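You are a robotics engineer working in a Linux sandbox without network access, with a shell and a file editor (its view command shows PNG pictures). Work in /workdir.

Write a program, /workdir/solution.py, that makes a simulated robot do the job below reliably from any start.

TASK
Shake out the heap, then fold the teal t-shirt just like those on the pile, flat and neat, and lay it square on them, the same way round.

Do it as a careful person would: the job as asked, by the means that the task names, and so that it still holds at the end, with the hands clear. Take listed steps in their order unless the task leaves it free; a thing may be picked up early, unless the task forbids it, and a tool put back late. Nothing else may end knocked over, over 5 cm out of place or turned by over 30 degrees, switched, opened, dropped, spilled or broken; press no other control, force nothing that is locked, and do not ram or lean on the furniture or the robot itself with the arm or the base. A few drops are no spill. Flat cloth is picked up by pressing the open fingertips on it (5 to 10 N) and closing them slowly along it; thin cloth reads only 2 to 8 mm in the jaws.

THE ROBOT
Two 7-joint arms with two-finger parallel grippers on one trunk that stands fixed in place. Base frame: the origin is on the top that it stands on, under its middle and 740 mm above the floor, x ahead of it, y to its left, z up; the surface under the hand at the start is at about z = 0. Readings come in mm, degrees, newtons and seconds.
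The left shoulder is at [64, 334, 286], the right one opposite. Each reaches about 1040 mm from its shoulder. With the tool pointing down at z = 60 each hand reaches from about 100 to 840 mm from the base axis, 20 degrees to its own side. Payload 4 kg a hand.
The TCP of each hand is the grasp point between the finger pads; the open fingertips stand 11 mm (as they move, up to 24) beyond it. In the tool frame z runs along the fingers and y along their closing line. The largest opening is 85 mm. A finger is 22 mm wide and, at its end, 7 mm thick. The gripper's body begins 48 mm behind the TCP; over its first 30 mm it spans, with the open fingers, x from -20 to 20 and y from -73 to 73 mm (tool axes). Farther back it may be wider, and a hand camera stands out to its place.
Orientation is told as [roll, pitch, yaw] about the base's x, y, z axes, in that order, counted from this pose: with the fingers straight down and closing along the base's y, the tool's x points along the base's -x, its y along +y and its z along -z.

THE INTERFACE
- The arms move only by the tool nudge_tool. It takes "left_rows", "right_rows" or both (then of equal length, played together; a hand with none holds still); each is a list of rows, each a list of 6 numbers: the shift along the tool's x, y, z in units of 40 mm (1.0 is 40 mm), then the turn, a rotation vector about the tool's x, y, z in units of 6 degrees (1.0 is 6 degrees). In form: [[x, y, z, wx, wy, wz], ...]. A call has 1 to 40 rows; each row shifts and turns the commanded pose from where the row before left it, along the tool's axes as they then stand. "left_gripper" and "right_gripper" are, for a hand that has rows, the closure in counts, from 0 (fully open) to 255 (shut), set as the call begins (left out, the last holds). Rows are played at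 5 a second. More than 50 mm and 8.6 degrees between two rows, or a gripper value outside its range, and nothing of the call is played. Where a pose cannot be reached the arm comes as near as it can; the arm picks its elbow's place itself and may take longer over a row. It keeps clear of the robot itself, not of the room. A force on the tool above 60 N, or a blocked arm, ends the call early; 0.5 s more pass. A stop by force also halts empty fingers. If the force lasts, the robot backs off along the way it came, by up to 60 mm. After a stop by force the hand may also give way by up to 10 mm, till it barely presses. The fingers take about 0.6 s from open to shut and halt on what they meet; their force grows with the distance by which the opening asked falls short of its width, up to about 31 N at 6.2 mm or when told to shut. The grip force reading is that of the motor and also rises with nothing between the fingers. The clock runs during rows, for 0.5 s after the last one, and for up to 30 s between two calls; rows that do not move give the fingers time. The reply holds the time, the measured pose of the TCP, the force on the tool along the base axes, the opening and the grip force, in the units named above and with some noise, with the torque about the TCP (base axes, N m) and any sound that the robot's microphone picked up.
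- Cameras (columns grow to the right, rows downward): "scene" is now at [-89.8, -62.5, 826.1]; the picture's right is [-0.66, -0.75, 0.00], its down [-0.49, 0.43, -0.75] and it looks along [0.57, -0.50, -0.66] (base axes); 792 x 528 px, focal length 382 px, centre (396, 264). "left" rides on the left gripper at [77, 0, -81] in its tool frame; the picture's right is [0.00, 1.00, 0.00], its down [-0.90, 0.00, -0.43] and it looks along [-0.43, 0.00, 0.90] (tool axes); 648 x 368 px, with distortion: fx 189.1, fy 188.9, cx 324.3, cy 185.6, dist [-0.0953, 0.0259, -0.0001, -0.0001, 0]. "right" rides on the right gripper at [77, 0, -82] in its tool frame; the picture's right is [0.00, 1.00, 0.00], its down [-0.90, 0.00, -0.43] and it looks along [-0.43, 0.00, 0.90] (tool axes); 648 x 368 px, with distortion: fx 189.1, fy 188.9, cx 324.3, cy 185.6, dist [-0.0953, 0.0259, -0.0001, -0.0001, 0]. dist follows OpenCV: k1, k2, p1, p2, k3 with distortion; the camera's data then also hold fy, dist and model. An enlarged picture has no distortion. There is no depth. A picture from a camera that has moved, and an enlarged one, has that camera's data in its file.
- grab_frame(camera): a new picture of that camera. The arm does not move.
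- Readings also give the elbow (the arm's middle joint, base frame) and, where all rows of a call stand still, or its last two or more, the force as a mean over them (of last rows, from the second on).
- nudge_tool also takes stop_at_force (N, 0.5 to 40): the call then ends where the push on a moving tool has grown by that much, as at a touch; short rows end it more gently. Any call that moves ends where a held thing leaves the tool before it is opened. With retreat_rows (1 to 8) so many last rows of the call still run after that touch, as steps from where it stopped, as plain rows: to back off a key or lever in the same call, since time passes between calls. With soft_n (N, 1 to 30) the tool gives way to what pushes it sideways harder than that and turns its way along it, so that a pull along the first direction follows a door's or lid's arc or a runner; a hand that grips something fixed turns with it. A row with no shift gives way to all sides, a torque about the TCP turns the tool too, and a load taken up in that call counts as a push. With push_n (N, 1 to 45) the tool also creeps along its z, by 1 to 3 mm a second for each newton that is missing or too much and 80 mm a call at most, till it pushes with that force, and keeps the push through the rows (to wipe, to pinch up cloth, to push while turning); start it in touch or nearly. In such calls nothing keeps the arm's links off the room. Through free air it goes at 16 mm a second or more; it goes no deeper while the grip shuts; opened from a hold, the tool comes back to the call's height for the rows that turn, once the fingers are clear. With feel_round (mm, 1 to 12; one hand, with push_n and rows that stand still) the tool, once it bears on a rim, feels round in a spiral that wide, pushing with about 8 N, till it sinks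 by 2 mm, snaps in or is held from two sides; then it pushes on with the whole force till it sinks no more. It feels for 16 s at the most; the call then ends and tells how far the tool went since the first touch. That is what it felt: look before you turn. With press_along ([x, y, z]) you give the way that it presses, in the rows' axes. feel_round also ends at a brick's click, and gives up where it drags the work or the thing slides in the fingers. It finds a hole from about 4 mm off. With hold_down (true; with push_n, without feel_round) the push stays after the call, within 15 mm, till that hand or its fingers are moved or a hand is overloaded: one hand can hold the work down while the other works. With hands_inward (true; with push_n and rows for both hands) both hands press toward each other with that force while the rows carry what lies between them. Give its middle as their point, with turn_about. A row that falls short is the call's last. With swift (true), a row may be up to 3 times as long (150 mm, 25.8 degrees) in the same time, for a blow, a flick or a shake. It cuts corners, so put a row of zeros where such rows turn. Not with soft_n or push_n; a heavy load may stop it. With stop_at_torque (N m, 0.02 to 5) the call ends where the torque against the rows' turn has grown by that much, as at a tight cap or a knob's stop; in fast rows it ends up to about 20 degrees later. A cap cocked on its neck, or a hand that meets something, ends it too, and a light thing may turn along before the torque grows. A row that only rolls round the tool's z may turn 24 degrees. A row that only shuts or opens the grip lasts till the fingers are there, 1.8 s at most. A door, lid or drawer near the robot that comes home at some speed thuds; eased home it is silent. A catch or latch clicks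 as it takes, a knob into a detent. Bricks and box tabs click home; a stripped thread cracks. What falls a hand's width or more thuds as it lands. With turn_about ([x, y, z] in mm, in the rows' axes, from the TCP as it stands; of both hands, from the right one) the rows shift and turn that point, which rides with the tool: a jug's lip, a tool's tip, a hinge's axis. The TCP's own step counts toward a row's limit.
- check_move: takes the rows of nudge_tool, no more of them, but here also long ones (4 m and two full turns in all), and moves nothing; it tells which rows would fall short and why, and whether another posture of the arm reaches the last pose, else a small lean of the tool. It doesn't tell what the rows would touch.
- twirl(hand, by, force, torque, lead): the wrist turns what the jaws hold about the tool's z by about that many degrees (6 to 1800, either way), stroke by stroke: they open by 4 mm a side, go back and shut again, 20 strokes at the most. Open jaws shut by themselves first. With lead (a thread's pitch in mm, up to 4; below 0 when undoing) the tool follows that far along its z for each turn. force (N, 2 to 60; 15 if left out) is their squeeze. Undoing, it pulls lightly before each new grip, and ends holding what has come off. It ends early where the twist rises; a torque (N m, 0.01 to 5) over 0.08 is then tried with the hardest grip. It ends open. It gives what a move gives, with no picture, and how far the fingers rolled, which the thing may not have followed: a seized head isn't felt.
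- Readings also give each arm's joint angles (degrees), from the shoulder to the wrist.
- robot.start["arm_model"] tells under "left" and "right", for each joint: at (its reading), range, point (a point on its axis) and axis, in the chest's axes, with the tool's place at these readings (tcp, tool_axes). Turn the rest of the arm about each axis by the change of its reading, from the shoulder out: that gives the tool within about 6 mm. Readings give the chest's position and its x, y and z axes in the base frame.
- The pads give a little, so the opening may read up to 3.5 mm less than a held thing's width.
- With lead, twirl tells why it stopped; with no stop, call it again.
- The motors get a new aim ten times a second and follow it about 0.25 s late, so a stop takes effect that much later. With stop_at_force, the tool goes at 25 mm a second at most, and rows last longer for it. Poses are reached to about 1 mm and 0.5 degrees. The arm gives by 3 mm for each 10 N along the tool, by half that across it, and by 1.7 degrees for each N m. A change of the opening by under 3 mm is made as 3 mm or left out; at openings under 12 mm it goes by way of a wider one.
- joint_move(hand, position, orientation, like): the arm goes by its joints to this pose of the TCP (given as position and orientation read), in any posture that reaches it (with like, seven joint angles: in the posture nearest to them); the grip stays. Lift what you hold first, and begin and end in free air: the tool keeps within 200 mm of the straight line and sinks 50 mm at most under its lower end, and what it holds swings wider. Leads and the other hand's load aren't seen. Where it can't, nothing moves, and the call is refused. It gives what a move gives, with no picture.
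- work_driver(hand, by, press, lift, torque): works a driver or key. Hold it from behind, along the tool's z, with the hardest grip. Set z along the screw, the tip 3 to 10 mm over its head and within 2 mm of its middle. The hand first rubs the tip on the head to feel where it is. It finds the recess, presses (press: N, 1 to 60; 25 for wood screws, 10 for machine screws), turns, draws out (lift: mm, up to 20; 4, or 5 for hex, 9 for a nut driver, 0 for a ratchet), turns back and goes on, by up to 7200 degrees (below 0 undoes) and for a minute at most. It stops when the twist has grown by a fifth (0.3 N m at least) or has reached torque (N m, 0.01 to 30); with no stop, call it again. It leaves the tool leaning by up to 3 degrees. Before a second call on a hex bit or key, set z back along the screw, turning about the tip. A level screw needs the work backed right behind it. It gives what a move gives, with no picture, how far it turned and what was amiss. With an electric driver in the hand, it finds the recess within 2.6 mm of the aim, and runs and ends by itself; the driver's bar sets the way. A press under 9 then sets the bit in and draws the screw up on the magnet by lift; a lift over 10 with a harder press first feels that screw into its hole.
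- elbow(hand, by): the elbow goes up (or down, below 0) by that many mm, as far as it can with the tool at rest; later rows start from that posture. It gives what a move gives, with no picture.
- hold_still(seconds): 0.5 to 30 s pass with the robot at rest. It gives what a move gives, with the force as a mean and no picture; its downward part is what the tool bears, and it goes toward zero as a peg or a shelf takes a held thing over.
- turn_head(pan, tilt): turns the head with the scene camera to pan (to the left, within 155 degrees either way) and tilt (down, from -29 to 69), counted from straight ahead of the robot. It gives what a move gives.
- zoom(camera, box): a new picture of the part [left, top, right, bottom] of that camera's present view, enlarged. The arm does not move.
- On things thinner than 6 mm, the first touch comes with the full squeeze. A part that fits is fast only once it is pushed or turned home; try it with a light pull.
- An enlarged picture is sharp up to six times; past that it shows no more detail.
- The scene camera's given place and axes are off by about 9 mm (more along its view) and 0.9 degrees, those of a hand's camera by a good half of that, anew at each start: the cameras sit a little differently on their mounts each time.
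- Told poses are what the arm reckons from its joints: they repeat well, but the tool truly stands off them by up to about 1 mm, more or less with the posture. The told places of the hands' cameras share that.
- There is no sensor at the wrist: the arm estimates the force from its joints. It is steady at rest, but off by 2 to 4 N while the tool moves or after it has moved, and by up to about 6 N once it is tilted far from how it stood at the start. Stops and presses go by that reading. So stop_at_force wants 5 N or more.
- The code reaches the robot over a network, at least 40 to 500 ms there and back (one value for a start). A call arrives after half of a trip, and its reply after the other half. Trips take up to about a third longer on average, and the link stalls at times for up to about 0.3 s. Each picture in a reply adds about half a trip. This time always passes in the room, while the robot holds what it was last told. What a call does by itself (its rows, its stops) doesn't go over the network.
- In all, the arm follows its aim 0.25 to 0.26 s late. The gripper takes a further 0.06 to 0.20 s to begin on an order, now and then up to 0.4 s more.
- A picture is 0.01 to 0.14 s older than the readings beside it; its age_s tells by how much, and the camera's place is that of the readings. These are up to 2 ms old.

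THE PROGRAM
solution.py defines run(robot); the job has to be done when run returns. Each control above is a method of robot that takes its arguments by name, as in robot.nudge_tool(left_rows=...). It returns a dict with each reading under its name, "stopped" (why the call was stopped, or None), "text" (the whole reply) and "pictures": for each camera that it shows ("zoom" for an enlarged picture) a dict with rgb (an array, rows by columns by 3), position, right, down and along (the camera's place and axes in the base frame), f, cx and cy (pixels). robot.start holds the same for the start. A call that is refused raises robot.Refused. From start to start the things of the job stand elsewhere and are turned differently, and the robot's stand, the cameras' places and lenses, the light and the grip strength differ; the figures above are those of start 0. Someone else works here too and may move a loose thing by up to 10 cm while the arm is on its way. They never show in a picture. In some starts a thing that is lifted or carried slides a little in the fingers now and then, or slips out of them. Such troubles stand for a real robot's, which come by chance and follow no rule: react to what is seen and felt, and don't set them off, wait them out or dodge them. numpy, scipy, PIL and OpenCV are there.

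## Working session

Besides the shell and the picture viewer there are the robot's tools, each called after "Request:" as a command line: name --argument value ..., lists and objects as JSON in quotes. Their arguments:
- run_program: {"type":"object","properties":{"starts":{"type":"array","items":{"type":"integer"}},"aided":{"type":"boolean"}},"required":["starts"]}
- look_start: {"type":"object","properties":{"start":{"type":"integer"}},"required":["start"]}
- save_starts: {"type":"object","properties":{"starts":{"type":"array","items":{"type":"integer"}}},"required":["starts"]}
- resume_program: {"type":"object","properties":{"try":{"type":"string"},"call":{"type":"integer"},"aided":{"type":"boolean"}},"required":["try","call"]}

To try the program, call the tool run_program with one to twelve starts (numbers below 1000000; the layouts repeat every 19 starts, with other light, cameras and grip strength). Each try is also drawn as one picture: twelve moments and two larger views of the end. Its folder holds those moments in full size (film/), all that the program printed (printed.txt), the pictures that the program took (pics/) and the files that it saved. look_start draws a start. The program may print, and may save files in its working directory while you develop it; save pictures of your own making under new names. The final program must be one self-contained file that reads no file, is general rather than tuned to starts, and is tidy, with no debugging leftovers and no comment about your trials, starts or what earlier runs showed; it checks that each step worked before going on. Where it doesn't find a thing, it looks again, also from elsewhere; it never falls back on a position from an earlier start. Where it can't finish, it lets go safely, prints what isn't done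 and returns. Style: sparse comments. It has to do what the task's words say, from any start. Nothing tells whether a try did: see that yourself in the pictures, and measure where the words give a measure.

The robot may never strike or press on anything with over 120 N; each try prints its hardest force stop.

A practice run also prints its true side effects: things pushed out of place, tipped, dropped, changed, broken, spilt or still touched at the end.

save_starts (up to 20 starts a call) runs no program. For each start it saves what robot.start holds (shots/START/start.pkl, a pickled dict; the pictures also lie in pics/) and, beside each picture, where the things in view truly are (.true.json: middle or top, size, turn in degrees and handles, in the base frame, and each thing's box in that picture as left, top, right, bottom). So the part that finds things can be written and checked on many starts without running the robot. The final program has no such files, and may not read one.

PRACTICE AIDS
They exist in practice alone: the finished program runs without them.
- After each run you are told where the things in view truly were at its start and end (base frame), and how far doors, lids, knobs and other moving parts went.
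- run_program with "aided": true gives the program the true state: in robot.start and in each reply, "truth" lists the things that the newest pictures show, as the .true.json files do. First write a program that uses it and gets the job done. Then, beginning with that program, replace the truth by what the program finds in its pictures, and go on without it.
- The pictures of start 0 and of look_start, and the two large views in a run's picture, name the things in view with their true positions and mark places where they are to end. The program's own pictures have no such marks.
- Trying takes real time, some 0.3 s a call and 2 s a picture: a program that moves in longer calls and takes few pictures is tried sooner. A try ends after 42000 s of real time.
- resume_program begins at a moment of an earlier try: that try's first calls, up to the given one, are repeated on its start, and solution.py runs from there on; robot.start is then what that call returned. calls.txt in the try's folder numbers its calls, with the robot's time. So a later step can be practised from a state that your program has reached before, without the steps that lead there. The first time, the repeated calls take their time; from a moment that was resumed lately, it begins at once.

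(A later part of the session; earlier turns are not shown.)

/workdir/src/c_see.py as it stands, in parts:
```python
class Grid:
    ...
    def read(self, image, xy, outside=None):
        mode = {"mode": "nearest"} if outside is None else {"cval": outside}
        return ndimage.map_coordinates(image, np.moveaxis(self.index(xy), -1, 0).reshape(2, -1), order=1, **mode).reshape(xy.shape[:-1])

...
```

```bash
cd /workdir && python - <<'E'
import re
R="R={321:((-187,239),(-185,122,44),(-185,222),-179),322:((372,157),(267,156,44),(362,158),89),323:((425,19),(373,-87,48),(420,12),159),324:((209,-27),(134,-115,47),(207,-36),134),325:((348,343),(244,341,43),(339,342),99),326:((348,297),(253,240,43),(345,291),123),327:((399,-36),(309,37,48),(392,-25),59),328:((-174,233),(-188,120,41),(-177,236),175),329:((259,7),(166,-52,43),(246,3),124),330:((371,169),(282,114,43),(364,169),126)}\n"
s=''.join(R if l.startswith('R=') else l for l in open('fv.py')).replace('050','053'); open('fv.py','w').write(s)
s=open('fv2.py').read().replace('050','053'); open('fv2.py','w').write(s)
E
export OMP_NUM_THREADS=1; python fv.py; python fv2.py
```

```text
321 523_zoom.png L 225 W 178 middle [-17.  -2.] neck [100.  -2.] 44
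322 181_zoom.png L 229 W 182 middle [-10.   1.] neck [95.  4.] 44
323 414_zoom.png L 226 W 191 middle [-8.  2.] neck [109.  -8.] 48
324 683_zoom.png L 228 W 184 middle [-8. -5.] neck [107.   6.] 47
325 196_zoom.png L 230 W 179 middle [-9.  0.] neck [ 94. -14.] 43
326 228_zoom.png L 222 W 182 middle [-6. -3.] neck [105.  -7.] 43
327 751_zoom.png L 230 W 177 middle [-12.   6.] neck [103. -10.] 48
328 255_zoom.png L 227 W 194 middle [3. 3.] neck [117.  -1.] 41
329 202_zoom.png L 227 W 175 middle [-13.   4.] neck [97.  1.] 43
330 660_zoom.png L 230 W 184 middle [-6.  4.] neck [99. -4.] 43
321 pile L 220 W 178 u -112 108 v -82 96 | shirt L 230 W 181 u -114 116 v -84 97 eye z 553.0 573.0
322 pile L 222 W 182 u -120 102 v -92 90 | shirt L 232 W 185 u -114 118 v -88 98 eye z 532.0 529.0
323 pile L 219 W 179 u -107 112 v -84 94 | shirt L 230 W 195 u -118 112 v -90 106 eye z 565.0 555.0
324 pile L 218 W 177 u -111 106 v -89 88 | shirt L 232 W 188 u -112 120 v -99 90 eye z 586.0 526.0
325 pile L 225 W 182 u -108 118 v -84 98 | shirt L 234 W 184 u -118 117 v -84 100 eye z 566.0 527.0
326 pile L 222 W 182 u -114 108 v -100 82 | shirt L 226 W 186 u -106 120 v -106 80 eye z 553.0 543.0
327 pile L 224 W 184 u -113 111 v -94 89 | shirt L 234 W 179 u -120 114 v -80 98 eye z 572.0 545.0
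328 pile L 220 W 178 u -111 110 v -86 92 | shirt L 232 W 198 u -105 126 v -96 103 eye z 574.0 533.0
329 pile L 218 W 179 u -110 109 v -94 85 | shirt L 229 W 178 u -114 116 v -82 96 eye z 579.0 533.0
330 pile L 222 W 180 u -114 108 v -82 98 | shirt L 234 W 187 u -104 129 v -87 100 eye z 582.0 532.0
```

View /workdir/v/final053.png

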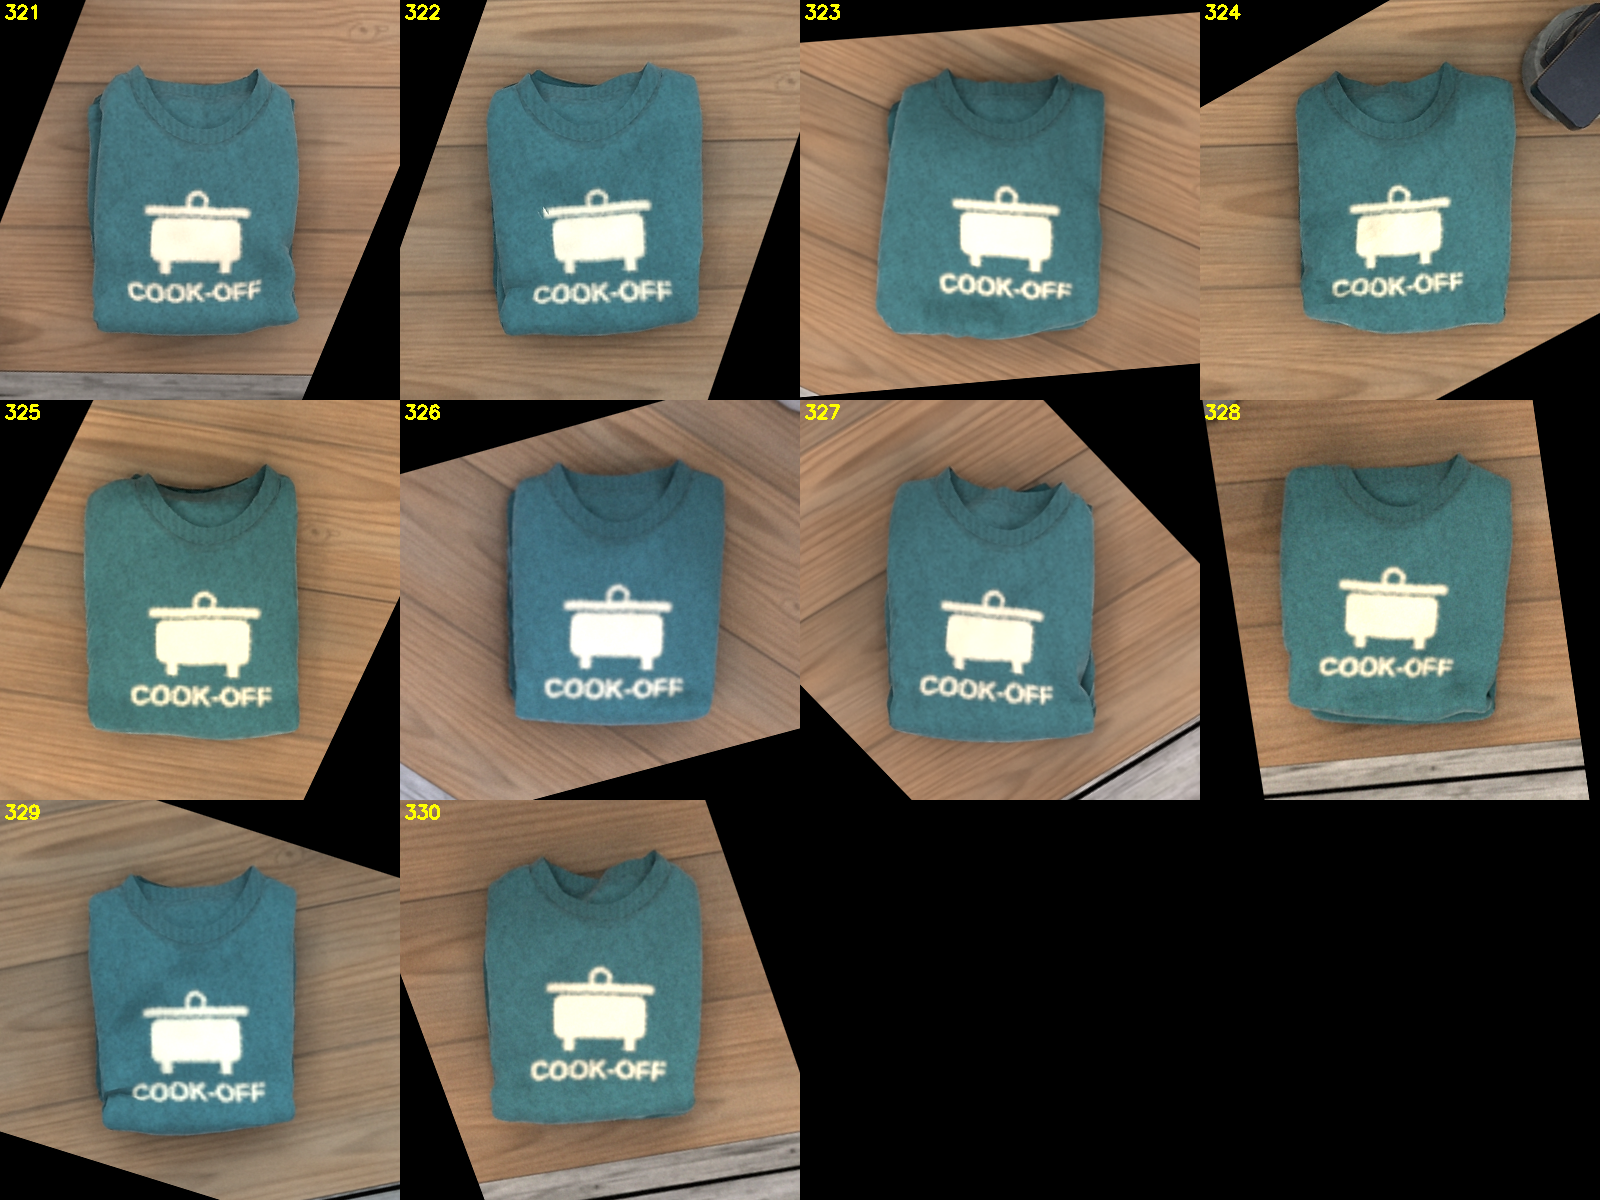

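```bash
cd /workdir && md5sum solution.py runs/053_start321/solution.py && grep -n -B22 -A10 "broken off" solution.py | head -70; echo ----; grep -n "print(" solution.py; echo ----; grep -nE "open\(|imwrite|\.save\(|pickle|truth|np\.load" solution.py; echo ----; for k in 321 322 323 324 325 326 327 328 329 330; do awk '{ $1="";$2="";$3=""; print }' runs/053_start$k/calls.txt | sort | uniq -c | sort -rn | tr -s ' ' | tr '\n' ';' | cut -c1-300; echo; done; grep -c "#" solution.py; grep -nE "#.*(start [0-9]|trial|run [0-9]|earlier)" solution.py
```

```text
221edea0eeb2dbb843aad293c600ad49  solution.py
221edea0eeb2dbb843aad293c600ad49  runs/053_start321/solution.py
1285-                self.follow(way)
1286-                self.rise(way, 140)
1287-
1288-    def bring_back(self, plan):
1289-        """Takes what is held back to the plan's first key, as far as the arms can, and lets go."""
1290-        here = self.nearest(plan.part(-2))
1291-        back = self.revise(plan.part(here, None, -1)) if here else None
1292-        if back:
1293-            self.lead(back)
1294-        self.let_go(plan)
1295-
1296-    def perform(self, plan, jaws=34, pause=0, or_back=False):
1297-        """Pinches at the second key, carries to the last but two and lets go. True if all went as planned.
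1298-
1299-        The way on is checked at the pinch and at the key pause; with or_back, a slip before that key ends the move too.
1300-        """
1301-        if not self.pinch(plan, jaws):
1302-            return False
1303-        whole = rest = plan.part(1, None)
1304-        for stop in [pause] * bool(pause) + [-3]:
1305-            rest = self.revise(rest)
1306-            if not rest or (or_back and not all(map(self.holds, plan))) or not self.lead(rest.part(stop + 1)):
1307:                print("A carry had to be broken off.")
1308-                self.bring_back(whole)
1309-                return False
1310-            rest = rest.part(stop, None)
1311-        done = all(map(self.holds, plan))
1312-        if not done:
1313-            print("The shirt slipped from a hand.")
1314-        self.let_go(rest)
1315-        return done
1316-
1317-
----
1307:                print("A carry had to be broken off.")
1313:            print("The shirt slipped from a hand.")
1945:            print("Folding the shirt anew: " + max(faults, key=faults.get))
1959:    print("Not done: " + "; ".join(faults) if faults else "The shirt lies folded on the pile.")
----
----
 225 joint_move; 160 nudge_tool; 48 grab_frame; 32 zoom; 6 turn_head;

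 56 nudge_tool; 55 joint_move; 19 grab_frame; 15 zoom; 4 turn_head;

 151 nudge_tool; 135 joint_move; 44 grab_frame; 32 zoom; 6 turn_head;

 260 joint_move; 258 nudge_tool; 57 grab_frame; 45 zoom; 6 turn_head;

 67 joint_move; 56 nudge_tool; 20 grab_frame; 15 zoom; 4 turn_head;

 87 joint_move; 63 nudge_tool; 20 grab_frame; 16 zoom; 4 turn_head;

 290 nudge_tool; 286 joint_move; 64 grab_frame; 49 zoom; 4 turn_head;

 101 joint_move; 70 nudge_tool; 23 grab_frame; 17 zoom; 6 turn_head;

 64 nudge_tool; 63 joint_move; 21 grab_frame; 16 zoom; 6 turn_head;

 262 nudge_tool; 221 joint_move; 65 grab_frame; 50 zoom; 6 turn_head;

2
```

View /workdir/runs/053_start323/film.png

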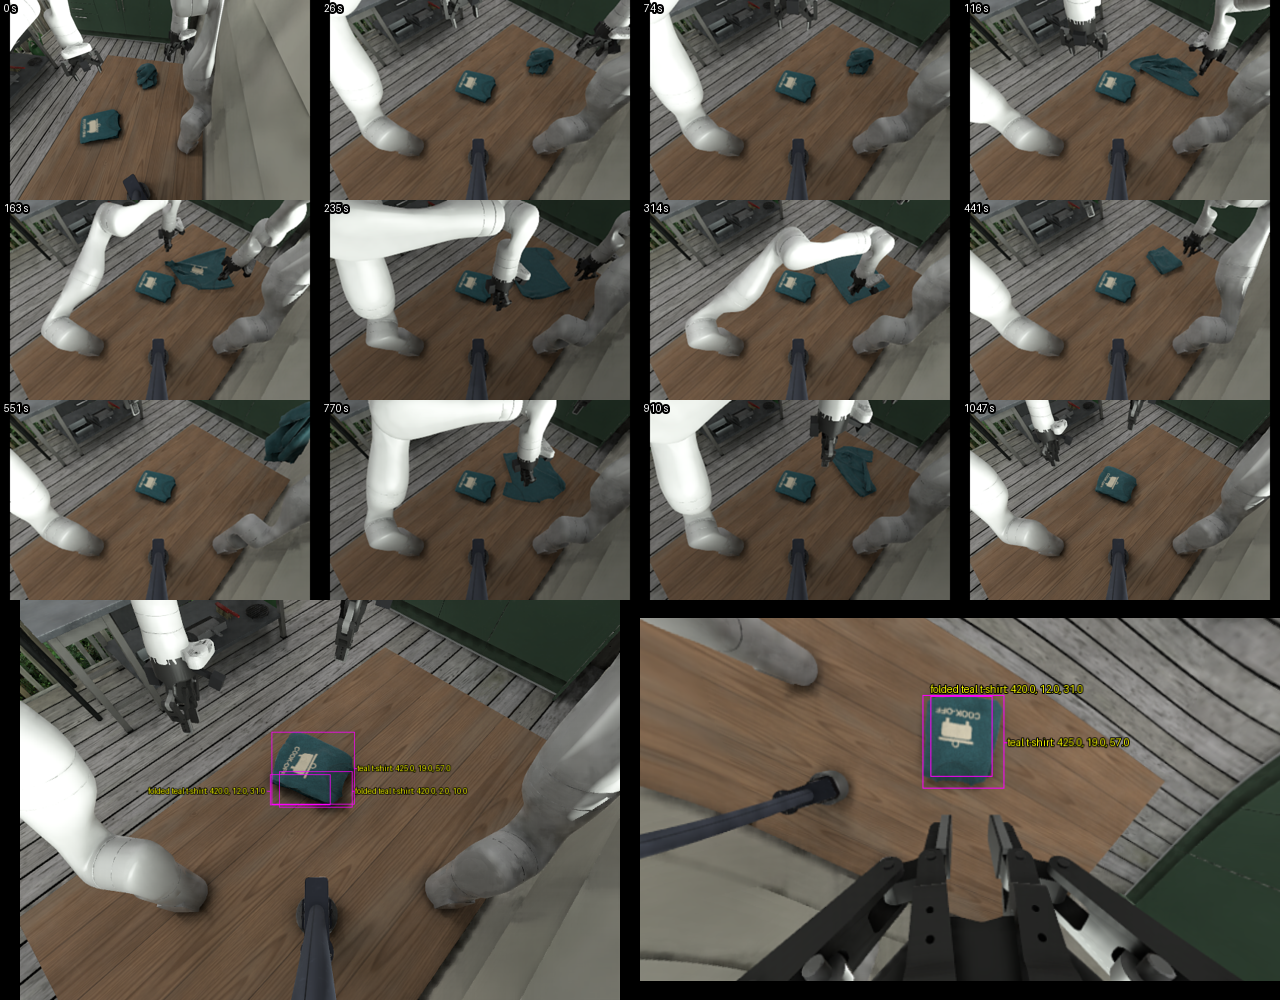

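View /workdir/runs/053_start327/film.png

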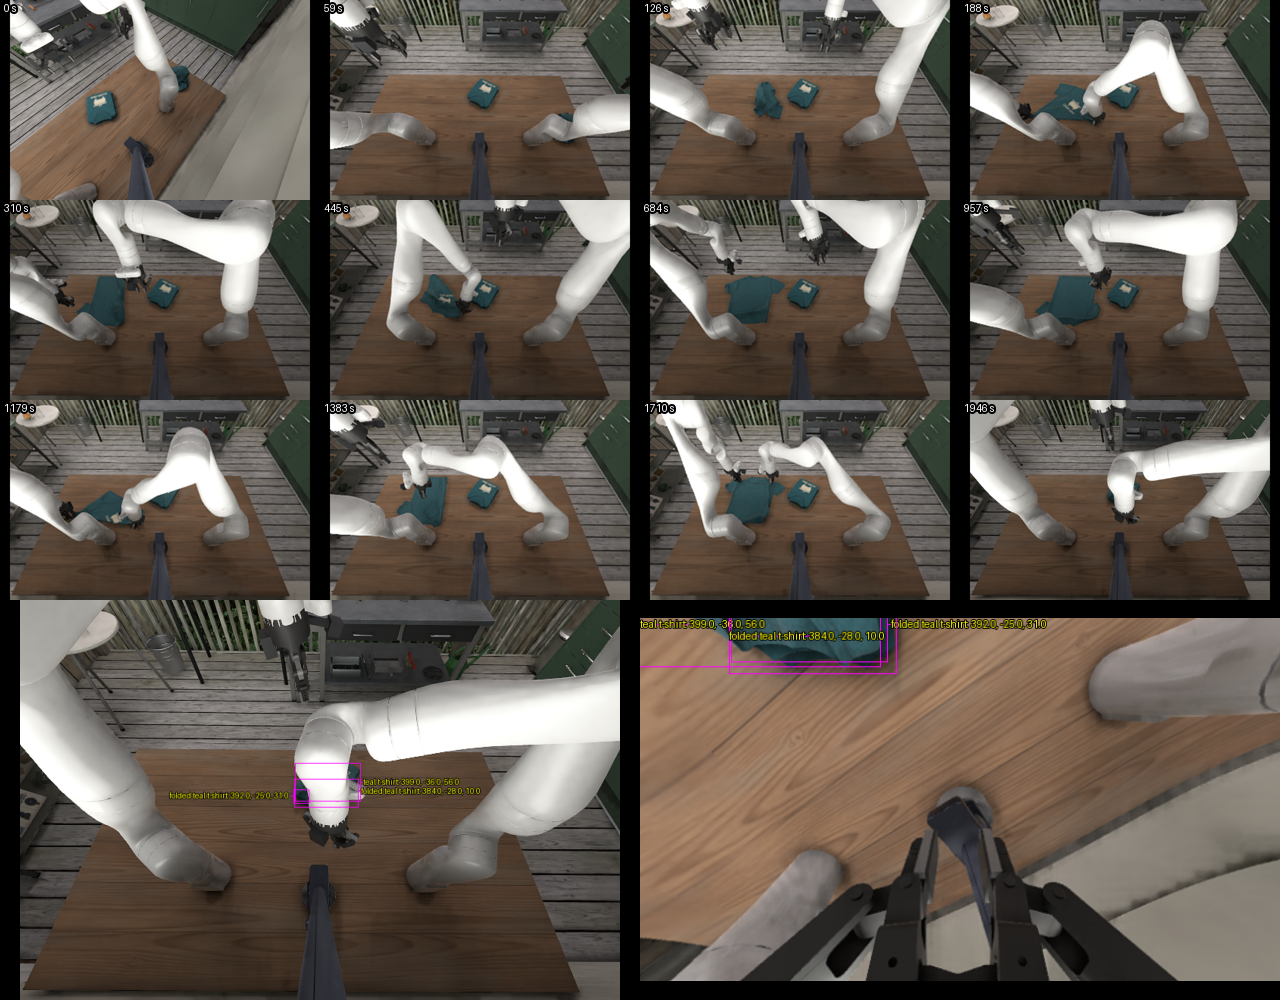

